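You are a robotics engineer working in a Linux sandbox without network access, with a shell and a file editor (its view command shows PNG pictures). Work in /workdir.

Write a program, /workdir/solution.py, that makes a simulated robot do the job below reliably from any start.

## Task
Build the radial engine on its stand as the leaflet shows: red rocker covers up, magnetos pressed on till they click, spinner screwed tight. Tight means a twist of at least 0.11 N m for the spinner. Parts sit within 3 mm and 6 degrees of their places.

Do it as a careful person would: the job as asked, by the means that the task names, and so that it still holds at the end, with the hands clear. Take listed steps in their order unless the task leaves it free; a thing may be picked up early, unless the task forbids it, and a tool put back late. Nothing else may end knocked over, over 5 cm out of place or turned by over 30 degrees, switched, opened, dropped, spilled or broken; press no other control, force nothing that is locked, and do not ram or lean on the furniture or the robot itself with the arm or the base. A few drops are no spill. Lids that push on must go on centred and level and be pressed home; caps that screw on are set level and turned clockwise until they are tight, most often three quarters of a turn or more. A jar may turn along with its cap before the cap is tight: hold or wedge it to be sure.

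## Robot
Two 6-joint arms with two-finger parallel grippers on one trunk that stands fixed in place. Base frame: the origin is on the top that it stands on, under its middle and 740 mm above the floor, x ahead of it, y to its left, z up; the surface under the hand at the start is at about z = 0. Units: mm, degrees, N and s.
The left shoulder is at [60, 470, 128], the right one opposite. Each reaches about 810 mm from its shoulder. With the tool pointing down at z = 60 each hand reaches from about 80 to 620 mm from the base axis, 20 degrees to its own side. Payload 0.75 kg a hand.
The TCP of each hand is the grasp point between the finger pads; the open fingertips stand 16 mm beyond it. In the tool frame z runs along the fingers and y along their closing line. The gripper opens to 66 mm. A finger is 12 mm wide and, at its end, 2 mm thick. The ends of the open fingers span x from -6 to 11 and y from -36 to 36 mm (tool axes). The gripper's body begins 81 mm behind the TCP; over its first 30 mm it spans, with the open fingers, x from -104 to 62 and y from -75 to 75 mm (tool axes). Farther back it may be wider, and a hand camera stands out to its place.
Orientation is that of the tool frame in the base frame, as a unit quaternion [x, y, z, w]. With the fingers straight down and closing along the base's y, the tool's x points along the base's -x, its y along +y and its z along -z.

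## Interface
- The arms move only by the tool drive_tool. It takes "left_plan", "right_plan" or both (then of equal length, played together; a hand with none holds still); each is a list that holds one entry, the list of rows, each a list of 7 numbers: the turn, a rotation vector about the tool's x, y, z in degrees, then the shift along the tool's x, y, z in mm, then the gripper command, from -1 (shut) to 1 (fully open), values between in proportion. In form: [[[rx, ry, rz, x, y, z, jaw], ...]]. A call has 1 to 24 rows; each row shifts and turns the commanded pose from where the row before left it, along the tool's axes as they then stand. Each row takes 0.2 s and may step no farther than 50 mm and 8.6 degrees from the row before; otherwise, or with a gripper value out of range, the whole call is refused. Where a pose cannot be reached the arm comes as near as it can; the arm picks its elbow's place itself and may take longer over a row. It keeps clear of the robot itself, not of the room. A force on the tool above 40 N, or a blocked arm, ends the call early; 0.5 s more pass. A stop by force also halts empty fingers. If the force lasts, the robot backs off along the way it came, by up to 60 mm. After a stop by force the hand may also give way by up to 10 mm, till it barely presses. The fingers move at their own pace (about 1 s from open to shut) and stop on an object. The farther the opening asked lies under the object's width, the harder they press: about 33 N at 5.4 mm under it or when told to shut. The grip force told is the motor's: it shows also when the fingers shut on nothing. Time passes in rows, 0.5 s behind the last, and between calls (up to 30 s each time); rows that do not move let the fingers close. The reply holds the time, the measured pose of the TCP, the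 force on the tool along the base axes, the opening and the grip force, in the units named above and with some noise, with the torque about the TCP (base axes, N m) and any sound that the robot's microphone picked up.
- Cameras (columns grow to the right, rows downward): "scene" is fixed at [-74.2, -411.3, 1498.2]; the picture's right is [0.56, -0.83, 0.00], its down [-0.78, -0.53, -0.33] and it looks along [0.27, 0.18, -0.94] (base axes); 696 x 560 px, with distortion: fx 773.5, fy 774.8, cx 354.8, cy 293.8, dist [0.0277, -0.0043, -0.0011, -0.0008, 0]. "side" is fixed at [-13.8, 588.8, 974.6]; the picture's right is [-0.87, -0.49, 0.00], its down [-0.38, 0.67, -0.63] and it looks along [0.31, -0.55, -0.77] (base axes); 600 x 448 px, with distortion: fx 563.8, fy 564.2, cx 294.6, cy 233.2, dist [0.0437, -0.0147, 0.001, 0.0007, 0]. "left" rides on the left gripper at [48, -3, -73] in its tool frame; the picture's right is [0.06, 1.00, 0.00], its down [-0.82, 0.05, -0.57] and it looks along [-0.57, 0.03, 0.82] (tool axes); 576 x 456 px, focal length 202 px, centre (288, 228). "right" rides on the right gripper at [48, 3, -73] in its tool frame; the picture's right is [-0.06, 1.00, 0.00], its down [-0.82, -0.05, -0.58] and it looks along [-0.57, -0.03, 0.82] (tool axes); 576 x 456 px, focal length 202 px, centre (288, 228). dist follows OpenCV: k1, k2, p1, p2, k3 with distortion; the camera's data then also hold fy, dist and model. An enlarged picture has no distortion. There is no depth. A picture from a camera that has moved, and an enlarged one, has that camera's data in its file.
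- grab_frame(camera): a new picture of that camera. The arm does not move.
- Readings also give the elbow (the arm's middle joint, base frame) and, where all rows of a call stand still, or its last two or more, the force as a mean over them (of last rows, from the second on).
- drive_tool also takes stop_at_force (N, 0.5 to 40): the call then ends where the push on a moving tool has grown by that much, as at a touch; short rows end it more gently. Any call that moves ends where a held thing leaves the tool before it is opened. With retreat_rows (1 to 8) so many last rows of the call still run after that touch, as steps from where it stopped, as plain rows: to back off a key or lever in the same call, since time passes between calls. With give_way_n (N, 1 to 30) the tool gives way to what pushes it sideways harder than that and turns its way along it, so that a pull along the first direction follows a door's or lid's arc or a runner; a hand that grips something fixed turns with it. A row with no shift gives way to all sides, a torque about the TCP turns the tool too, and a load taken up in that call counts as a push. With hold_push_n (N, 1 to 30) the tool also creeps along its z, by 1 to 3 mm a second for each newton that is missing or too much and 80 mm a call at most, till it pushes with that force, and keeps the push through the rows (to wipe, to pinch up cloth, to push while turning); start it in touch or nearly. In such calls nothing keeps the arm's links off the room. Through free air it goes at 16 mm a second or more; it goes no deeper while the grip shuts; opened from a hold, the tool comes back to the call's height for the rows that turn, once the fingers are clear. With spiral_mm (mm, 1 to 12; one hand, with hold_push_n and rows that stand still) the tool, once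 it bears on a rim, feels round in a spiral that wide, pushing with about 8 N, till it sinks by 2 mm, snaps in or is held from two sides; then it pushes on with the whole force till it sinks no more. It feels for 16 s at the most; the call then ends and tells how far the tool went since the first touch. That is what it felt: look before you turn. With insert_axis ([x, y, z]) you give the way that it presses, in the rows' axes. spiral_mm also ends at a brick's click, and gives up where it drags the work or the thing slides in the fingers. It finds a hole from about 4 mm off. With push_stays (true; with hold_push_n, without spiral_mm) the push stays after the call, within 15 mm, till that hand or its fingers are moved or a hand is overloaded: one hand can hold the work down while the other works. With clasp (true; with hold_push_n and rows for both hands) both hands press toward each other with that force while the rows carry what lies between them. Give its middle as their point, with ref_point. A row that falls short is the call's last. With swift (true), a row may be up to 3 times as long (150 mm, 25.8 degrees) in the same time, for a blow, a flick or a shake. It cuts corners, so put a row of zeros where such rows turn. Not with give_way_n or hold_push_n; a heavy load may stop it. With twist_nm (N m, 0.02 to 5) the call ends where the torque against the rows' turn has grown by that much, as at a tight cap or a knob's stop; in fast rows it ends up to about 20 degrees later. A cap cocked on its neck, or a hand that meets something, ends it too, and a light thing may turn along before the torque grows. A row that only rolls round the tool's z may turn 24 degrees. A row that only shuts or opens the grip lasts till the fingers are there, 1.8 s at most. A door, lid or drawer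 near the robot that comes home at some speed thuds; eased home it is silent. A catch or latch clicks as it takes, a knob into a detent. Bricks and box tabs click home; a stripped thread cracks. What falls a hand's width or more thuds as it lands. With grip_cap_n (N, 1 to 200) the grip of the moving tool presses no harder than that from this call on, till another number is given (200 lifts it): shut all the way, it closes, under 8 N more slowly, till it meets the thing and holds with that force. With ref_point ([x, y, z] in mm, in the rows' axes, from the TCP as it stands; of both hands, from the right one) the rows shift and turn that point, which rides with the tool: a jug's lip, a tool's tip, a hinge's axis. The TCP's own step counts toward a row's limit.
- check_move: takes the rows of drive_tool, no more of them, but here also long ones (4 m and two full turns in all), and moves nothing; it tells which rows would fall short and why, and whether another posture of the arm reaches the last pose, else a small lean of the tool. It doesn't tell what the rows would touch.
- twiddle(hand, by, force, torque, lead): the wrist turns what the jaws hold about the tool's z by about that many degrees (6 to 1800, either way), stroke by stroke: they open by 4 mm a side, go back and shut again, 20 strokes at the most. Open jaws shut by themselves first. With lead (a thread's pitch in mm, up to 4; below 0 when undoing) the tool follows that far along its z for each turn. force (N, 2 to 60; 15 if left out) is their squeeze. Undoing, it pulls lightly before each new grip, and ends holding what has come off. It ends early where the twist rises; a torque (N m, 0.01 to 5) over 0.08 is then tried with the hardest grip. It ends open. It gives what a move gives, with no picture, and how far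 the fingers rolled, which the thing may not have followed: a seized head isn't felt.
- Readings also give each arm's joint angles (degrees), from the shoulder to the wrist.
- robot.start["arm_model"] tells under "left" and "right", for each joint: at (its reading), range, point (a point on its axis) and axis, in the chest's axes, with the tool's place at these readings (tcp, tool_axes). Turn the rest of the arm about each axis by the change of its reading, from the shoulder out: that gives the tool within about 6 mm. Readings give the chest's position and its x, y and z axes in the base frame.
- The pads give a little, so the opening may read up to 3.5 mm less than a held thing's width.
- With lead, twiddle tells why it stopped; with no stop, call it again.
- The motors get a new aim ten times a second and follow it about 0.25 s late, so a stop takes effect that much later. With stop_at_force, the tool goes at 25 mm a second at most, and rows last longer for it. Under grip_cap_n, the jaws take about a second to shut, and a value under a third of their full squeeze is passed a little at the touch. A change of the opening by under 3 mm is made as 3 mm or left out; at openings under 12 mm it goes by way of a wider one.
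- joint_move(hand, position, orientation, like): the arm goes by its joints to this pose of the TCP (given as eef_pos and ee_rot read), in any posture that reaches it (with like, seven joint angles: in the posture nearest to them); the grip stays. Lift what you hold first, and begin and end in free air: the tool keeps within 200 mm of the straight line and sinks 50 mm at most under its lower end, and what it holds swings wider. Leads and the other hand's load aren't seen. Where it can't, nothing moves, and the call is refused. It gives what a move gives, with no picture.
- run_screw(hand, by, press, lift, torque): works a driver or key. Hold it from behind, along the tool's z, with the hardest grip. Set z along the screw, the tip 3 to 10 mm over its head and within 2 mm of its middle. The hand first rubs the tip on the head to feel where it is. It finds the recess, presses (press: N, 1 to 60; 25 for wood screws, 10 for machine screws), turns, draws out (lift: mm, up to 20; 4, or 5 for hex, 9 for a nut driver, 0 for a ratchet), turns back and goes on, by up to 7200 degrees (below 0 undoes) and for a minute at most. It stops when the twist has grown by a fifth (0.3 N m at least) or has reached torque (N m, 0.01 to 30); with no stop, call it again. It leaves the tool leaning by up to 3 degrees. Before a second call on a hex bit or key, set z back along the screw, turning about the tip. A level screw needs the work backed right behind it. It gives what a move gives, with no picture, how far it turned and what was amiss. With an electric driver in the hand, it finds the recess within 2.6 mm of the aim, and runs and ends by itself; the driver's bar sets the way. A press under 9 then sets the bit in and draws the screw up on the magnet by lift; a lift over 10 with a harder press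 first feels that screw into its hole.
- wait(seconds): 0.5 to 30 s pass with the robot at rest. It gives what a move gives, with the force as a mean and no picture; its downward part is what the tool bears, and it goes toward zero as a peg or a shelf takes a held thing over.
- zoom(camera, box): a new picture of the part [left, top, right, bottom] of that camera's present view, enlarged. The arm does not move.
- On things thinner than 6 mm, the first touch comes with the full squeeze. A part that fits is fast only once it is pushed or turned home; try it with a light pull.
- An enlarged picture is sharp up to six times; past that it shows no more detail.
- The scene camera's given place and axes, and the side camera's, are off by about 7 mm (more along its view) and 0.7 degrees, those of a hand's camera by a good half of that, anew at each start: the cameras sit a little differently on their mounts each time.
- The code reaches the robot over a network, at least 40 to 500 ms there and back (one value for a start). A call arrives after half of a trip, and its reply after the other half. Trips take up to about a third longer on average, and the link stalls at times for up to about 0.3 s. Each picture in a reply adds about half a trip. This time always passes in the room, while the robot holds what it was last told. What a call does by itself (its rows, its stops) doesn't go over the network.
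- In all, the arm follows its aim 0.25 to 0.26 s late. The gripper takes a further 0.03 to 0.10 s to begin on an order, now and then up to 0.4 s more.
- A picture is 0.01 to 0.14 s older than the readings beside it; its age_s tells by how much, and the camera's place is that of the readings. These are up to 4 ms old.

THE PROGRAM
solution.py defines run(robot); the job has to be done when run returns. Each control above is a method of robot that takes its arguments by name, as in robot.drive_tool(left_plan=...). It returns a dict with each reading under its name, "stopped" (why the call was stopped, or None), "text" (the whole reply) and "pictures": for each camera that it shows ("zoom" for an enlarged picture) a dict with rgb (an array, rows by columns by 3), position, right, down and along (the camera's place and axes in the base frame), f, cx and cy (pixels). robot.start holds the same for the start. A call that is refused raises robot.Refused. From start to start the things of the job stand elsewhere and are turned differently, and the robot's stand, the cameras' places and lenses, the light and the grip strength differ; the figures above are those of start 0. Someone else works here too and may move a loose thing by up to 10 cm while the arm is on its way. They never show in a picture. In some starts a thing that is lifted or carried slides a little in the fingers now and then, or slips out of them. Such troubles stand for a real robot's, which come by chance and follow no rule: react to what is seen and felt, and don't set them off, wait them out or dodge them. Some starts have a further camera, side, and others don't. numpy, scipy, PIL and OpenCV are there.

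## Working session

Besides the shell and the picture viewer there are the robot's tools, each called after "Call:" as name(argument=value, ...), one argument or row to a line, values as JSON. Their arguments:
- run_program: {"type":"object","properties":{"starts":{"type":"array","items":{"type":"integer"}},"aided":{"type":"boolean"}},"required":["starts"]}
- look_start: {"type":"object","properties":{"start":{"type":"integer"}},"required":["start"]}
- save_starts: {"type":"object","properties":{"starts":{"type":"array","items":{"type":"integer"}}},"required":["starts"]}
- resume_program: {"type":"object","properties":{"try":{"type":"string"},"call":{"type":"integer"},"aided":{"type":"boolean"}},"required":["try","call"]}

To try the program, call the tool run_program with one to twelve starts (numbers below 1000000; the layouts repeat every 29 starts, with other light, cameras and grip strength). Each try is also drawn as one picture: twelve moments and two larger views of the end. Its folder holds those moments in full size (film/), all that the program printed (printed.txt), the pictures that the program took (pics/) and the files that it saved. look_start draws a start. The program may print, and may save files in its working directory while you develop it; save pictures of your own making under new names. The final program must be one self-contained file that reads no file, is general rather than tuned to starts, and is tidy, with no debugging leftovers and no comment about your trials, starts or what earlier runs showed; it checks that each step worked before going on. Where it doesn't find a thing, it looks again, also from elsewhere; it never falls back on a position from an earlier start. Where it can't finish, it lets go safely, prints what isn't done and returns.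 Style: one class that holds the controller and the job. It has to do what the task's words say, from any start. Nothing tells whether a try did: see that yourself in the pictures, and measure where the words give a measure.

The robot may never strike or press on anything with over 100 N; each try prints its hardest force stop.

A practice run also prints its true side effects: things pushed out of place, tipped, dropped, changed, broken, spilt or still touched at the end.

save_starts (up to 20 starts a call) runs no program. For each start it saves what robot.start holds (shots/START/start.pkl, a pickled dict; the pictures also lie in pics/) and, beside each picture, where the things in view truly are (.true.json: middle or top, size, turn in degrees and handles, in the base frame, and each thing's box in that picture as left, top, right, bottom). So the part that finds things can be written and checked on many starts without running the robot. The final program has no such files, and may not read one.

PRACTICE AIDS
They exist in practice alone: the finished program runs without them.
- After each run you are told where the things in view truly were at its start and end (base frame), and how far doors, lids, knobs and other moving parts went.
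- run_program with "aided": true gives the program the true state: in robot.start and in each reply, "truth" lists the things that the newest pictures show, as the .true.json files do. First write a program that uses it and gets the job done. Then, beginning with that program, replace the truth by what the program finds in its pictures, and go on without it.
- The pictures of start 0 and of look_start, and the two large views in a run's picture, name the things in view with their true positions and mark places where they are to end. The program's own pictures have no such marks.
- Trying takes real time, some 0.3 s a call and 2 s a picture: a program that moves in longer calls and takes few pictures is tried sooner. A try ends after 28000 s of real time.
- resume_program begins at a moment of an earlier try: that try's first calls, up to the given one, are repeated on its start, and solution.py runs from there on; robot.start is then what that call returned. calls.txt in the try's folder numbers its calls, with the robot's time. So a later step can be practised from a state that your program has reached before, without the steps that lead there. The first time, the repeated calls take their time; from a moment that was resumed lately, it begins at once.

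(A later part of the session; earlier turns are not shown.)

```bash
cd /workdir; ls; cat mk.sh; wc -l src/*.py engine.py harness.py; cat solution.py
```

```text
__pycache__
ba.py
cs.py
dev.py
engine.py
fits
ft.py
geo.py
harness.py
log.sh
mk.sh
models.py
mont.py
mv.py
mv2.py
off.py
pics
pl.py
plot.py
runs
sf.py
shots
showlog.py
solution.py
src
start0
stats.py
sub.py
t1.py
t10.py
t11.py
t12.py
t13.py
t14.py
t15.py
t16.py
t2.py
t3.py
t4.py
t5.py
t6.py
t7.py
t8.py
t9.py
v
views.py
#!/bin/bash
cd /workdir; cat src/[a-z]_*.py > engine.py
    81 src/a_geometry.py
   165 src/b_shapes.py
   188 src/c_vision.py
    66 src/c_w_finder.py
    88 src/d_kinds.py
   377 src/e_core.py
   212 src/f_plan.py
   336 src/g_job.py
  1513 engine.py
   151 harness.py
  3177 total
import sys,glob
sys.path.insert(0,'/workdir')
from harness import *
def run(robot):
    b=EngineBuilder(Counted(robot));arm=b.right;f=open('exp.txt','w')
    b.go(arm,shift(300,-420,220)@DOWN)
    for n in range(29):
        things={};b.parts=[];n0=b.robot.n
        for g in glob.glob(f'/workdir/shots/{n}/pics/*.true.json'):
            for t in json.load(open(g))['things']: things[(t['name'],tuple(t['centre']))]=t
        for k,T in truth_parts(things.values()):
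            p=b.new_part(k,shift(5)@T,np.eye(6)*1e-6)
            if k=='stand': b.stand=p
        places=np.array([b.pose(p)[:2,3] for p in b.parts]);b.area=Record(front=places[:,0].max()+25,right=min(places[:,1].min()-15,-595))
        try:
          for k,seats in b.steps():
            mine=[p for p in b.parts if p.kind==k]
            if k=='magneto': break
            for p,s in zip(mine,seats): b.put(p,b.stand,s.pose,np.eye(6)*1e-6)
        except Exception as e: continue
        part=min(mine,key=lambda p:distance(arm,b.pose(p)));b.parts=[p for p in b.parts if p.kind!='magneto' or p is part]
        plan=b.plan(arm,part,b.pose(part),seats[0])
        if plan:
            tool=b.pose(part)@plan.grip;pts=moved(tool,np.vstack(hand_solids(30)))
            f.write(f'{n} {b.pose(part)[:2,3].round()} cost {plan.cost:.1f} h {moved(plan.grip,PAD)[2]:.0f} z{tool[:2,2].round(1)} yaw {wrapped(heading(tool)+180):.0f} ymin {pts[:,1].min():.0f} checks {b.robot.n-n0}\n')
        else: f.write(f'{n} NONE {b.robot.n-n0}\n')
        f.flush()
```

```bash
cd /workdir; cat src/a_geometry.py src/b_shapes.py
```

```text
"""Builds the model radial engine on its stand, in the order of its leaflet.

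The parts are found by their colours, then measured by fitting the edges of their shapes to pictures
of the hand cameras. One Kalman filter holds the places of all parts together with the errors of the
arms and of their cameras, so that every picture also calibrates the arm that took it.
Poses are 4 x 4 matrices in mm; angles are in degrees, except in six-number twists (radians).
"""
import contextlib
import functools
import itertools
from types import SimpleNamespace as Record

import cv2
import numpy as np
from scipy.ndimage import median_filter
from scipy.spatial import ConvexHull, KDTree
from scipy.spatial.transform import Rotation


# ---------------------------------------------------------------- poses

def frame(axes, origin=(0, 0, 0)):
    pose = np.eye(4)
    pose[:3, :3], pose[:3, 3] = axes, origin
    return pose


def shift(x=0.0, y=0.0, z=0.0):
    return frame(np.eye(3), (x, y, z))


def twist(six):
    return frame(cv2.Rodrigues(np.array(six[3:], float))[0], six[:3])


def untwist(pose):
    return np.r_[pose[:3, 3], Rotation.from_matrix(pose[:3, :3]).as_rotvec()]


def turn(axis, degrees):
    six = np.zeros(6)
    six[3 + "xyz".index(axis)] = np.radians(degrees)
    return twist(six)


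def inverse(pose):
    return frame(pose[:3, :3].T, -pose[:3, :3].T @ pose[:3, 3])


def moved(pose, points):
    return np.asarray(points, float) @ pose[:3, :3].T + pose[:3, 3]


def heading(pose):
    return np.degrees(np.arctan2(pose[1, 0], pose[0, 0]))


def lean(pose):
    return np.degrees(np.arccos(np.clip(pose[2, 2], -1, 1)))


def wrapped(degrees, period=360.0):
    return (degrees + period / 2) % period - period / 2


def squared_up(axes):
    u, _, v = np.linalg.svd(np.array(axes, float).T)
    return u @ v


def spread(across, along, tilt, spin):
    """Covariance of a twist from standard deviations in mm and degrees."""
    return np.diag(np.r_[across, across, along, np.radians([tilt, tilt, spin])] ** 2)


def carried_over(pose, covariance):
    """A twist's covariance, given in the axes pose, in the axes that pose is given in."""
    axes = pose[:3, :3]
    adjoint = np.block([[axes, np.cross(pose[:3, 3], axes.T).T], [np.zeros((3, 3)), axes]])
    return adjoint @ covariance @ adjoint.T


# ---------------------------------------------------------------- shapes
# A shape is a list of convex solids, each (corners, tone). Solids of different tone show an edge
# where they meet. PLAIN solids hide what lies behind them, but their own edges are not used.

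PLAIN, BORE = -1, 9
SEVENTH = 360 / 7
NOTCHES = [90 + k * SEVENTH for k in range(7)]
DOWELS = [-90 - SEVENTH, -90 + SEVENTH]
PINS = [90, 210, 330]
DOWEL_RADIUS, PIN_RADIUS = 39.0, 17.8
SHAFT_TOP, DOWEL_TOP, WALL_TOP, MAT_TOP = 150.0, 93.0, 70.0, 8.0


def lathe(profile, x=0.0, sides=32):
    angles = np.arange(sides) * 2 * np.pi / sides
    return np.array([[x + r * np.cos(a), r * np.sin(a), z] for r, z in profile for a in angles])


def block(xs, ys, zs):
    return np.array([[x, y, z] for x in xs for y in ys for z in zs], float)


def bevelled(xs, ys, zs, bevel):
    spans = np.array([xs, ys, zs], float)
    return np.vstack([block(*(spans + np.outer(1 - kept, [bevel, -bevel]))) for kept in np.eye(3)])


def spun(corners, degrees):
    return moved(turn("z", degrees), corners)


def bore(radius, top, x=0.0):
    return lathe([(radius, top - 0.5), (radius, top + 0.02)], x)


def toothed(root, tip, teeth, height):
    tooth = np.vstack([block([root - 0.2], [-1.05, 1.05], [0, height]), block([tip], [-0.42, 0.42], [0, height])])
    return [(lathe([(root, 0), (root, height)]), 0)] + [(spun(tooth, k * 360 / teeth), 0) for k in range(teeth)]


def stand_solids():
    half = np.tan(np.pi / 7)
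    solids = [(lathe([(62, 0), (62, 12.2), (58, 16.2)], sides=64), 0), (lathe([(24, 16.2), (24, 40.6)]), PLAIN),
              (np.vstack([spun(block([38], [38 * half], [40.6, 46]), a) for a in NOTCHES]), 1),
              (lathe([(4.97, 46), (4.97, 136)]), 2), (lathe([(4.9, 136), (4.9, 148)]), PLAIN),
              (lathe([(4.1, 148), (4.1, SHAFT_TOP)]), 3)]
    for a in NOTCHES:
        sill = [[x, side * x * half, z] for x in (33, 38) for side in (-1, 1) for z in (46, 54)]
        solids.append((spun(sill, a), 1))
        for side in (-1, 1):
            cheek = [[x, side * y, z] for x in (33, 38)
                     for y, z in ((8.25, 54), (x * half, 54), (x * half, WALL_TOP), (9.75, WALL_TOP), (8.25, 68.3))]
            solids.append((spun(cheek, a), 1))
    for a in DOWELS:
        solids.append((spun(lathe([(2.55, WALL_TOP), (2.55, 90.6), (1.2, DOWEL_TOP)], DOWEL_RADIUS, 16), a), 3))
    for a in (45, 135, 225, 315):
        solids.append((spun(block([22, 77.8], [-4.6, 4.6], [25.6, 34.2]), a), 0))
        for back, face, brow in ((54, 58.3, 56.3), (77.8, 73.6, 75.6)):
            lug = [[x, y, z] for y in (-4.6, 4.6)
                   for x, z in ((back, 34.2), (face, 34.2), (face, 41.1), (brow, 43.9), (back, 43.9))]
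            solids.append((spun(lug, a), 0))
    return solids


def ring_solids():
    section = lathe([(7, 0)], 66, 16)[:, [0, 2, 1]] + [0, 0, 7]
    return [(np.vstack([spun(section, a), spun(section, a + 7.5)]), 0) for a in np.arange(0, 360, 7.5)]


def drum_solids():
    return [(lathe([(22, 0.9), (22, 7), (20, 9)], sides=48), 0), (lathe([(11, 9), (11, 22), (10, 23)]), 0),
            (bore(5.35, 23), BORE)]


def cylinder_solids():
    """Its x runs from the foot to the head along the barrel, and is the radius on the engine less 58 mm."""
    def barrel(profile):
        return lathe(profile, sides=24)[:, [2, 0, 1]]

    solids = [(block([29.9, 32.8], [-10.9, 10.9], [-7.8, 7.7]), 0), (block([32.8, 38.4], [-7.9, 7.9], [-7.8, 7.7]), 0),
              (bevelled([38.4, 41.4], [-12.45, 12.45], [-12, 12], 0.8), 0),
              (barrel([(13.5, 41.4), (13.5, 65.6)]), PLAIN), (barrel([(14, 65.6), (14, 78), (7, 84.4)]), PLAIN)]
    rocker = bevelled([72.8, 88.8], [3, 12], [5.9, 16.9], 2)
    rod = np.vstack([barrel([(1.3, 41.4)]) + [0, 4.3, 13.3], barrel([(1.3, 73)]) + [0, 7.6, 14.5]])
    for side in (-1, 1):
        solids += [(rocker * [1, side, 1], 1), (rod * [1, side, 1], PLAIN)]
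    return [(corners + [-58, 0, 14], tone) for corners, tone in solids]


def cover_solids():
    corners = [spun(block([41.45], [0], [0, 8.2]), -90 + k * SEVENTH) for k in (0, 2, 3, 4, 5)]
    plate = np.vstack(corners + [spun(block([34.1], [-10.9, 10.9], [0, 8.2]), a) for a in DOWELS])
    ear = np.vstack([lathe([(9.05, 8.2), (9.05, 12)], DOWEL_RADIUS, 12), block([22], [-9.05, 9.05], [8.2, 12])])
    solids = [(plate, 0), (lathe([(29, 8.2), (29, 18.3), (28.5, 19.2)], sides=48), 0), (bore(5.3, 19.2), BORE)]
    for a in PINS:
        solids.append((spun(lathe([(2.58, 19.2), (2.58, 28.7), (1.2, 31)], PIN_RADIUS, 16), a), 1))
    for a in DOWELS:
        solids += [(spun(ear, a), 0), (spun(bore(2.72, 12, DOWEL_RADIUS), a), BORE)]
    return solids + [(spun(lathe([(1.77, 8.2), (1.77, 10)], 34, 6), a), 1) for a in NOTCHES]


def magneto_solids():
    return [(lathe([(8, 0), (8, 16)]), 0), (lathe([(7, 16), (7, 20)]), PLAIN), (lathe([(8, 20), (8, 30), (5, 33)]), 0)]


def planet_solids():
    return toothed(7.0, 8.05, 16, 12) + [(bore(2.7, 12), BORE)]


def sun_solids():
    return toothed(8.5, 9.52, 19, 12) + [(lathe([(8.03, 12), (8.03, 22)]), 0), (bore(5.3, 22), BORE)]


def nose_solids():
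    return [(lathe([(29, 0), (29, 12), (26.55, 18.2), (16, 32)], sides=48), 0), (bore(5.32, 32), BORE)]


def propeller_solids():
    blade = np.vstack([block([14], [-5, 5], [3, 13]), block([55], [-12, 12], [2, 14]), block([110], [-3, 3], [6, 10])])
    return [(lathe([(15, 1), (15, 15), (14, 16)]), 0), (bore(5.35, 16), BORE), (blade, PLAIN), (spun(blade, 180), PLAIN)]


def spinner_solids():
    return [(lathe([(15, 1.5), (15, 12.7), (14.45, 17), (13.2, 22), (10.35, 27), (6.3, 31), (2.5, 33.4), (0.2, 34)]), 0)]


def finger_solids(side):
    """One finger in the tool's axes, with its tip's inner face at y = 0."""
    def bar(outline):
        return np.array([[x, side * y, z] for x, z in outline for y in ((16 - z) * 0.103, 2.3 + (16 - z) * 0.398)])

    base = np.vstack([bar([(-18.9, -32), (18.5, -32)]), block([-20, 30], [5 * side, 30 * side], [-44, -58])])
    return [(bar([(-1.05, 16), (8.8, 16), (12.5, -2.3), (-7.85, -2.3)]), 0),
            (bar([(2.7, -2.3), (12.5, -2.3), (18.5, -32), (8.5, -32)]), 0),
            (bar([(2.7, -2.3), (-7.85, -2.3), (-18.9, -32), (-10.6, -32)]), 0), (base, PLAIN)]


def make_shape(solids, pitch=0.5):
    """The faces of each solid, and points along its edges with the normals of the two faces that meet there."""
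    faces, edges, cloud = [], [], []
    for index, (corners, tone) in enumerate(solids):
        hull = ConvexHull(corners)
        faces.append(hull.equations[np.unique(hull.equations.round(4), axis=0, return_index=True)[1]])
        cloud.append(np.linspace(corners[hull.simplices], corners[hull.simplices[:, [1, 2, 0]]], 30).reshape(-1, 3))
        for face, (corner, neighbours) in enumerate(zip(hull.simplices, hull.neighbors)):
            for k, other in enumerate(neighbours):
                first, second = hull.equations[face, :3], hull.equations[other, :3]
                if tone != PLAIN and other > face and first @ second < 0.99995:
                    edges.append(np.r_[corners[corner[k - 1]], corners[corner[k - 2]], first, second, index])
    edges = np.array(edges)
    lengths = np.linalg.norm(edges[:, 3:6] - edges[:, :3], axis=1)
    counts = np.maximum(1, np.round(lengths / pitch)).astype(int)
    share = np.concatenate([(np.arange(n) + 0.5) / n for n in counts])[:, None]
    edges, lengths = np.repeat(edges, counts, axis=0), np.repeat(lengths, counts)[:, None]
    centres = np.array([(corners.min(0) + corners.max(0)) / 2 for corners, _ in solids])
    points = edges[:, :3] * (1 - share) + edges[:, 3:6] * share
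    cloud = np.vstack(cloud)
    cloud = cloud[np.unique(np.round(cloud / 3) @ [1, 1e3, 1e6], return_index=True)[1]]
    return Record(solids=solids, faces=faces, cloud=cloud, centres=centres, corners=np.vstack([corners for corners, _ in solids]),
                  radii=np.array([np.linalg.norm(s[0] - c, axis=1).max() for s, c in zip(solids, centres)]),
                  points=points, ways=(edges[:, 3:6] - edges[:, :3]) / lengths, first=edges[:, 6:9],
                  second=edges[:, 9:12], owner=edges[:, 12].astype(int), middle=(points.min(0) + points.max(0)) / 2,
                  sharp=(edges[:, 6:9] * edges[:, 9:12]).sum(1) < np.cos(np.radians(28)))
```

```bash
cd /workdir; cat src/c_vision.py src/c_w_finder.py src/d_kinds.py
```

```text
# ---------------------------------------------------------------- fitting a shape to a picture
# "bodies" is a list of (shape, pose in the camera's axes).

def project(picture, points):
    return points[..., :2] / points[..., 2:] * picture["f"] + [picture["cx"] - 0.5, picture["cy"] - 0.5]


def rays_through(picture, pixels):
    rays = np.c_[(pixels - [picture["cx"] - 0.5, picture["cy"] - 0.5]) / picture["f"], np.ones(len(pixels))]
    return rays / np.linalg.norm(rays, axis=1)[:, None]


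def cast(bodies, rays):
    """What each ray meets first: its distance, the normal and tone there, and the indices of body and solid."""
    hit = Record(far=np.full(len(rays), 1e6), normal=np.zeros((len(rays), 3)), label=np.full((len(rays), 3), -9))
    for body, (shape, pose) in enumerate(bodies):
        eye, local = inverse(pose)[:3, 3], rays @ pose[:3, :3]
        towards = shape.centres - eye
        reach = towards @ local.T
        near = ((towards ** 2).sum(1) - shape.radii ** 2)[:, None] < reach * np.abs(reach)
        near[(towards ** 2).sum(1) < shape.radii ** 2] = True
        for solid in np.nonzero(near.any(1))[0]:
            which, faces = np.nonzero(near[solid])[0], shape.faces[solid]
            slope = local[which] @ faces[:, :3].T + 1e-12
            crossing = -(faces[:, :3] @ eye + faces[:, 3]) / slope
            entries = np.where(slope < 0, crossing, -1e9)
            entry, leave = entries.max(1), np.where(slope > 0, crossing, 1e9).min(1)
            met = (entry < leave) & (entry > 0) & (entry < hit.far[which])
            hit.far[which[met]] = entry[met]
            hit.normal[which[met]] = faces[entries[met].argmax(1), :3] @ pose[:3, :3].T
            hit.label[which[met]] = shape.solids[solid][1], body, solid
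    return hit


def projected_edges(picture, shape, pose, which):
    """Pixels and unit normals of some edge points, and how far a unit step along each edge goes in the picture."""
    points = moved(pose, shape.points[which])
    pixels = project(picture, points)
    along = (project(picture, points + 0.01 * shape.ways[which] @ pose[:3, :3].T) - pixels) * 100
    size = np.linalg.norm(along, axis=1) + 1e-9
    return pixels, along[:, ::-1] * [-1, 1] / size[:, None], size * points[:, 2] / picture["f"]


def visible_edges(picture, bodies, pitch=4):
    """Indices of the first body's edge points that should show as edges, about one in each pitch of pixels."""
    shape, pose = bodies[0]
    view = inverse(pose)[:3, 3] - shape.points
    first, second = (view * shape.first).sum(1) > 0, (view * shape.second).sum(1) > 0
    which = np.nonzero(((first != second) | (shape.sharp & first)) & (moved(pose, shape.points)[:, 2] > 20))[0]
    pixels, normals, size = projected_edges(picture, shape, pose, which)
    inside = (pixels > 4).all(1) & (pixels < np.array(picture["rgb"].shape[1::-1]) - 5).all(1) & (size > 0.2)
    which, pixels, normals = which[inside], pixels[inside], normals[inside]
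    hit = cast(bodies, rays_through(picture, np.vstack([pixels + 1.2 * normals, pixels - 1.2 * normals])))
    far, normal, label = (a.reshape(2, len(which), *a.shape[1:]) for a in (hit.far, hit.normal, hit.label))
    distance = np.linalg.norm(view[which], axis=1)
    slack = 0.5 + 7 * distance / picture["f"]
    differ = (label[0, :, 0] != label[1, :, 0]) | ((normal[0] * normal[1]).sum(1) < 0.9) | (np.ptp(far, axis=0) > 3 * slack)
    own = (label[..., 1] == 0) & (label[..., 2] == shape.owner[which])
    shows = differ & own.any(0) & (own | (far > distance - slack)).all(0)
    cells = np.c_[pixels // pitch, np.round(np.arctan2(normals[:, 1], normals[:, 0]) % np.pi / 0.8)]
    return which[shows][np.unique(cells[shows], axis=0, return_index=True)[1]]


def edge_maps(picture):
    """The smoothed logarithm of a picture, its grain, and at half size a map of edges for each of 8 directions."""
    if "edges" not in picture:
        image = cv2.GaussianBlur(np.log(picture["rgb"].astype(np.float32) + 25), (0, 0), 1.0)
        small = cv2.resize(image, None, fx=0.5, fy=0.5, interpolation=cv2.INTER_AREA)
        gx, gy = cv2.Sobel(small, cv2.CV_32F, 1, 0) / 16, cv2.Sobel(small, cv2.CV_32F, 0, 1) / 16
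        grain = max(0.006, 3 * float(np.median(np.sqrt((gx * gx + gy * gy).sum(2)))))
        power = np.array([np.linalg.norm(gx * np.cos(a) + gy * np.sin(a), axis=2) for a in np.arange(8) * np.pi / 8])
        crosswise = np.roll(power, 4, axis=0)
        directed = ((power - crosswise) / (power + crosswise + 2 * grain)).astype(np.float32)
        picture["edges"] = Record(image=image, grain=grain, directed=directed)
    return picture["edges"]


def edge_candidates(picture, pixels, normals, reach):
    """Offsets and weights of the four strongest edges along each normal."""
    maps, steps = edge_maps(picture), np.arange(-reach - 2, reach + 3)
    lines, profile = pixels[:, None] + steps[None, :, None] * normals[:, None], 0
    for aside in range(-2, 3):
        at = (lines + aside * (normals[:, ::-1] * [1, -1])[:, None]).astype(np.float32)
        profile = profile + cv2.remap(maps.image, at[..., 0], at[..., 1], cv2.INTER_LINEAR, borderMode=cv2.BORDER_REPLICATE)
    slope = np.linalg.norm(profile[:, 2:] - profile[:, :-2], axis=2) / 10
    peaks = np.where((slope[:, 1:-1] >= slope[:, :-2]) & (slope[:, 1:-1] > slope[:, 2:]), slope[:, 1:-1], 0)
    best, rows = np.argsort(-peaks, axis=1)[:, :4], np.arange(len(pixels))[:, None]
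    before, top, after = slope[rows, best], slope[rows, best + 1], slope[rows, best + 2]
    offsets = best - reach + np.clip((before - after) / (2 * (before - 2 * top + after) - 1e-9), -0.5, 0.5)
    strength = peaks[rows, best]
    return offsets, strength ** 2 / (strength ** 2 + (1.5 * maps.grain) ** 2) * np.sqrt(np.minimum(strength, 0.1) / 0.03)


def pixel_gains(picture, shape, pose, which, directions):
    """How far edge points move along these directions of the picture for each component of the body's twist."""
    points = moved(pose, shape.points[which])
    gains = np.c_[directions, -(directions * points[:, :2]).sum(1) / points[:, 2]] * picture["f"] / points[:, 2:]
    gains = gains @ pose[:3, :3]
    return np.c_[gains, np.cross(shape.points[which], gains)]


def direction_bins(normals):
    return np.round(np.arctan2(normals[:, 1], normals[:, 0]) * 8 / np.pi).astype(int) % 8


def match_score(picture, shape, pose, which):
    pixels, normals, _ = projected_edges(picture, shape, pose, which)
    directed = edge_maps(picture).directed
    x, y = np.round((pixels - 0.5) / 2).astype(int).clip(0, np.array(directed.shape[:0:-1]) - 1).T
    return float(directed[direction_bins(normals), y, x].mean())


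def coarse_guesses(picture, shape, pose, which, prior, count=3):
    """Twists worth refining: poses drawn from the prior, each slid over the picture to where it matches best."""
    rng = np.random.default_rng(0)
    which = rng.permutation(which)[:160]
    gains = np.vstack([pixel_gains(picture, shape, pose, which, np.tile(way, (len(which), 1))) for way in np.eye(2)])
    centre_gain = gains.reshape(2, -1, 6).mean(1)
    centre_spread = centre_gain @ prior @ centre_gain.T + np.eye(2)
    reach = int(np.clip(1.6 * np.sqrt(centre_spread.diagonal().max()), 3, 90))
    pad = 2 * reach + 2
    directed = np.pad([cv2.GaussianBlur(m, (0, 0), 1.0) for m in edge_maps(picture).directed], ((0, 0), (pad, pad), (pad, pad)))
    slides = 2.0 * np.stack(np.meshgrid(*[np.arange(-reach, reach + 1)] * 2), -1)
    slide_cost = 0.004 * ((slides @ np.linalg.inv(centre_spread)) * slides).sum(2)
    recentre = prior @ centre_gain.T @ np.linalg.inv(centre_spread)
    root, weight = np.linalg.cholesky(prior), np.linalg.inv(prior)
    found, around = [], np.zeros(6)
    for scale, draws in ((0.0, 1), (1.2, 70), (0.6, 35), (0.3, 25)):
        for _ in range(draws):
            step = scale * root @ rng.standard_normal(6)
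            guess = around + step - recentre @ centre_gain @ step
            pixels, normals, _ = projected_edges(picture, shape, pose @ twist(guess), which)
            corner = np.round((pixels - centre_gain @ guess - 0.5) / 2).astype(int) + pad - reach
            corner = corner.clip(0, np.array(directed.shape[:0:-1]) - 2 * reach - 1)
            total = sum(directed[k, y:y + 2 * reach + 1, x:x + 2 * reach + 1] for k, (x, y) in zip(direction_bins(normals), corner))
            total = total / len(which) - slide_cost
            best = np.unravel_index(total.argmax(), total.shape)
            guess = guess + recentre @ (slides[best] - centre_gain @ guess)
            found.append((total[best] + slide_cost[best] - 0.004 * guess @ weight @ guess, guess))
        found.sort(key=lambda entry: -entry[0])
        around = found[0][1]
    guesses = []
    for _, guess in found:
        if len(guesses) < count and all(np.std(gains @ (guess - other)) > 3 or np.abs(centre_gain @ (guess - other)).max() > 6
                                        for other in guesses):
            guesses.append(guess)
    return guesses


def refine(picture, shape, pose, which, prior, guess, widths):
    """Draws the edges onto the picture's. Returns the twist, and what the picture alone would add to it, how surely."""
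    weight = np.linalg.inv(prior)
    for width in widths:
        now = pose @ twist(guess)
        pixels, normals, _ = projected_edges(picture, shape, now, which)
        offsets, strengths = edge_candidates(picture, pixels, normals, int(2.5 * width + 3))
        gains, step = pixel_gains(picture, shape, now, which, normals), np.zeros(6)
        for _ in range(5):
            votes = strengths * np.exp(-0.5 * ((offsets - (gains @ step)[:, None]) / width) ** 2)
            total = votes.sum(1)
            trust = total / (total + 0.15) / width ** 2 / max(3, len(which) / 150)
            information = gains.T @ (gains * trust[:, None])
            pull = gains.T @ (trust * (votes * offsets).sum(1) / (total + 1e-12))
            step = np.linalg.solve(information + weight, pull - weight @ guess)
        guess = untwist(twist(guess) @ twist(step))
    doubt = np.linalg.inv(information + 1e-4 * weight)
    return Record(twist=guess, rest=doubt @ (pull - information @ step), doubt=doubt)


def fit_shape(picture, bodies, prior):
    """Fits the first body, whose twist has the covariance prior. None if too little of it is in view."""
    (shape, pose), best = bodies[0], None
    which = visible_edges(picture, bodies)
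    if len(which) < 25:
        return None
    for guess in coarse_guesses(picture, shape, pose, which, prior):
        fit = refine(picture, shape, pose, which, prior, guess, (4, 3, 2))
        fit.merit = match_score(picture, shape, pose @ twist(fit.twist), which) - 0.004 * fit.twist @ np.linalg.solve(prior, fit.twist)
        if best is None or fit.merit > best.merit:
            best = fit
    which = visible_edges(picture, [(shape, pose @ twist(best.twist))] + bodies[1:])
    if len(which) < 25:
        return None
    fit = refine(picture, shape, pose, which, prior, best.twist, (2, 1.5, 1, 1))
    fit.score, fit.count = match_score(picture, shape, pose @ twist(fit.twist), which), len(which)
    return fit



# ---------------------------------------------------------------- finding parts by their colours
# Colours are the logarithms of brightness, redness and blueness, less those of the table or mat around.

CELL = 2.0
GRID = np.stack(np.meshgrid(np.arange(0, 600, CELL), np.arange(-720, 380, CELL), indexing="ij"), -1)
CLEAR_ROWS = 190
COLOURS = {
    "ground": ((0.03, 0, 0), (0.11, 0.04, 0.07)),
    "silver": ((-0.25, -0.01, 0.04), (0.15, 0.03, 0.06)),
    "grey": ((-0.42, -0.06, 0.1), (0.2, 0.03, 0.06)),
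    "black": ((-1.2, 0, 0), (0.33, 0.07, 0.1)),
    "red": ((-0.55, 0.8, 0), (0.35, 0.27, 0.1)),
    "blue": ((-0.45, -0.26, 0.34), (0.25, 0.07, 0.09)),
    "brown": ((-0.64, 0.43, -0.29), (0.25, 0.11, 0.09)),
    "gold": ((-0.65, 0.2, -0.7), (0.35, 0.1, 0.3)),
}


def circles(radii, z, sides=8):
    return lathe([(r, z) for r in radii], 0, sides)


def top_view(pictures, camera, height):
    """The colours that the pictures of one camera show on a level plane; NaN where they show nothing."""
    local = moved(inverse(camera), np.dstack([GRID, np.full(GRID.shape[:2], height)]))
    view = np.full(local.shape, np.nan, np.float32)
    for picture in pictures:
        pixels = project(picture, np.dstack([local[..., :2], local[..., 2].clip(1)])).astype(np.float32)
        seen = ((pixels >= -0.5) & (pixels <= np.array(picture["rgb"].shape[1::-1]) - 0.5)).all(2)
        smooth = cv2.GaussianBlur(picture["rgb"].astype(np.float32), (0, 0), picture["f"] / 400)
        view[seen] = np.log(cv2.remap(smooth, pixels, None, cv2.INTER_LINEAR, borderMode=cv2.BORDER_REPLICATE) + 8)[seen]
    return view @ np.float32([[1 / 3, 1, 0], [1 / 3, -1, -1], [1 / 3, 0, 1]])


def colour_maps(pictures, camera):
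    """Gives a function that tells, for a height over the mats, how well each cell matches each colour."""
    coarse = top_view(pictures, camera, MAT_TOP)[::6, ::6]
    coarse = np.where(np.isnan(coarse), np.nanmedian(coarse, axis=(0, 1)), coarse)
    ground = cv2.resize(median_filter(coarse, (19, 19, 1)), GRID.shape[1::-1])

    @functools.cache
    def at_height(height):
        view = top_view(pictures, camera, MAT_TOP + height) - ground
        likes = {name: np.exp(-0.5 * (((view - np.float32(mean)) / np.float32(width)) ** 2).sum(2))
                 for name, (mean, width) in COLOURS.items()}
        return {name: np.nan_to_num(like / (sum(likes.values()) + 0.01)) for name, like in likes.items()}

    return at_height


def mark_scores(maps, marks, headings):
    """For each cell, how well a part's marks show there at the best of these headings, and that heading.
    A mark is some points at one height with the colours that they have or, after a "not", do not have."""
    def shown(share, points):
        cells = np.round(points[:, :2] / CELL).astype(int) + pad
        return sum(share[i:i + GRID.shape[0], j:j + GRID.shape[1]] for i, j in cells) / len(cells)

    pad, shares = 60, []
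    for words, points in marks:
        share = sum(maps(points[0, 2])[word] for word in words.split() if word != "not")
        shares.append(np.pad(1 - share if words.startswith("not") else share, pad))
    scores = np.array([np.prod([shown(share, spun(points, angle)) for share, (_, points) in zip(shares, marks)], axis=0)
                       for angle in headings])
    return scores.max(0), np.array(headings)[scores.argmax(0)]


# ---------------------------------------------------------------- the parts, and how they are held

PAD = np.array([3.5, 0, 12])
DOWN = turn("y", 180)
ROUND = range(0, 360, 15)
FAINT = 0.12


def hold(point, yaw, tilt, roll=0):
    """The tool's pose with its pads at a point. At yaw 0 the camera is on the side of -x, and a tilt lowers it."""
    return shift(*point) @ turn("z", yaw) @ turn("y", -tilt) @ turn("x", roll) @ DOWN @ shift(*-PAD)


def upright_holds(height, yaws=(0,), tilts=(0, 8, -8, 16, -16, -24, 24, -32)):
    return [(hold((0, 0, height), yaw, tilt), abs(tilt) / 10) for yaw in yaws for tilt in tilts]


def kind(solids, size_doubt, width=0, holds=(), round_=True, least_score=0.21, pitch=0):
    return Record(solids=solids, size_doubt=size_doubt, width=width, holds=holds, round=round_, least_score=least_score, pitch=pitch)


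KINDS = {
    "stand": kind(stand_solids, 0.001, round_=False, least_score=FAINT),
    "ring": kind(ring_solids, 0.002, 14, [(hold((0, side * 66, 8.4), 0, 0, -side * roll), roll / 10)
                                          for side in (-1, 1) for roll in (10, 14, 18)]),
    "drum": kind(drum_solids, 0.003, 22, upright_holds(19)),
    "cylinder": kind(cylinder_solids, 0.003, 27, [(hold((-4, 0, 13 if roll else 11), yaw, tilt, roll), cost) for yaw, tilt, roll, cost in (
        (0, -18, 0, 0), (0, -24, 0, 0.3), (0, -32, 0, 2), (180, 8, 0, 1), (180, 14, 0, 1.5),
        (0, -18, 15, 3), (0, -18, -15, 3), (180, 8, 15, 3), (180, 8, -15, 3))], False),
    "cover": kind(cover_solids, 0.002, 58, upright_holds(15, (90, 270), (0, -8, 8)), False),
    "magneto": kind(magneto_solids, 0.004, 16, upright_holds(15) + [(grip, cost + 1) for grip, cost in upright_holds(25)]),
    "planet": kind(planet_solids, 0.004, 15, upright_holds(7), least_score=0.16, pitch=360 / 16),
    "sun": kind(sun_solids, 0.004, 16, upright_holds(18), least_score=0.18, pitch=360 / 19),
    "nose": kind(nose_solids, 0.003, 58, upright_holds(8)),
    "propeller": kind(propeller_solids, 0.004, 30, upright_holds(8, (0, 180)), False),
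    "spinner": kind(spinner_solids, 0.005, 30, [(hold((-PAD[0], 0, 8), 0, 0), 0)]),
}


# How each kind shows from above. The kinds are sought in this order, the plainest last.
MARKS = {
    "stand": [("black", circles([54], 8, 16)), ("grey black", circles([12, 26], 40)), ("not black", circles([96], 0, 12)),
              ("gold brown", block([-16, -8, 0, 8, 16], [-50], [8]))],
    "ring": [("brown", circles([66], 12, 24)), ("not brown", circles([52, 80], 12, 12))],
    "drum": [("gold", circles([14, 18], 8)), ("ground silver", circles([34], 8))],
    "cylinder": [("red", block([18, 22, 26], [-7.5, 7.5], [28])), ("black", block([-22, -16, -10, -4], [-9, 9], [20])),
                 ("not red black", block([-20, 0, 20], [-24, 24], [12])), ("not red", block([-20, -10, 0, 40], [-7.5, 7.5], [28]))],
    "propeller": [("brown", block(range(-84, 85, 8), [0], [12])), ("not brown", block(range(-80, 81, 20), [-24, 24], [12])),
                  ("gold", block([-106, -102, 102, 106], [0], [8]))],
    "nose": [("blue", circles([12, 20], 16)), ("not blue", circles([42], 12)), ("ground silver", circles([46], 8))],
    "cover": [("grey", circles([12, 24, 32], 12)), ("ground silver", circles([58], 8, 12)),
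              ("grey silver", np.vstack([spun(block([41, 45], [-4, 4], [8]), a) for a in DOWELS])),
              ("not grey", np.vstack([spun(block([44], [-4, 4], [8]), a) for a in NOTCHES]))],
    "spinner": [("red", circles([3, 7, 10], 16)), ("ground silver", circles([28], 12))],
    "sun": [("gold", circles([4, 7], 12)), ("not gold", circles([20], 12)), ("ground", circles([24], 12))],
    "magneto": [("black", circles([2, 5], 16)), ("ground", circles([26], 12))],
    "planet": [("silver grey", circles([2, 5], 8)), ("not ground", circles([2, 5], 8))]
    + [("ground", spun(block([-21, -16, 16, 21], [0], [8]), a)) for a in (0, 45, 90, 135)],
}
COUNTS = {"cylinder": 7, "magneto": 2, "planet": 3}


def gate(top, depth=3.0, aside=(0, 0), push=4.0):
    """A narrow place on the way down to a seat: it begins at the height top, and is passed best with this offset."""
    return Record(top=top, passed=top - depth, aside=aside, push=push)


def seat_on(base, pose, *gates, spins=ROUND, point=(0, 0, 0), push=4.0, guided=True):
    """Where a part belongs, in the axes of base, and by what angles it may lie turned. Its point must be in line.
    On a guided seat a shaft or a pin runs through it."""
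    return Record(base=base, pose=pose, gates=gates, spins=spins, point=np.array(point), push=push, guided=guided)


def hand_solids(opening):
    """The room that a hand takes up, in the tool's axes: its fingers, its body and its camera."""
    fingers = [corners + [0, side * opening / 2, 0] for side in (-1, 1) for corners, _ in finger_solids(side)]
    camera = moved(shift(48, 0, -73) @ turn("y", -35), block([-22, 22], [-25, 25], [-30, 2]))
    return fingers + [block([-104, 62], [-75, 75], [-81, -200]), block([-30, 30], [-30, 30], [-75, -81]), camera]


def distance(arm, pose):
    return np.linalg.norm(pose[:2, 3] - arm.pivots[0][:2])


class Stuck(Exception):
    """A step cannot be finished."""
```

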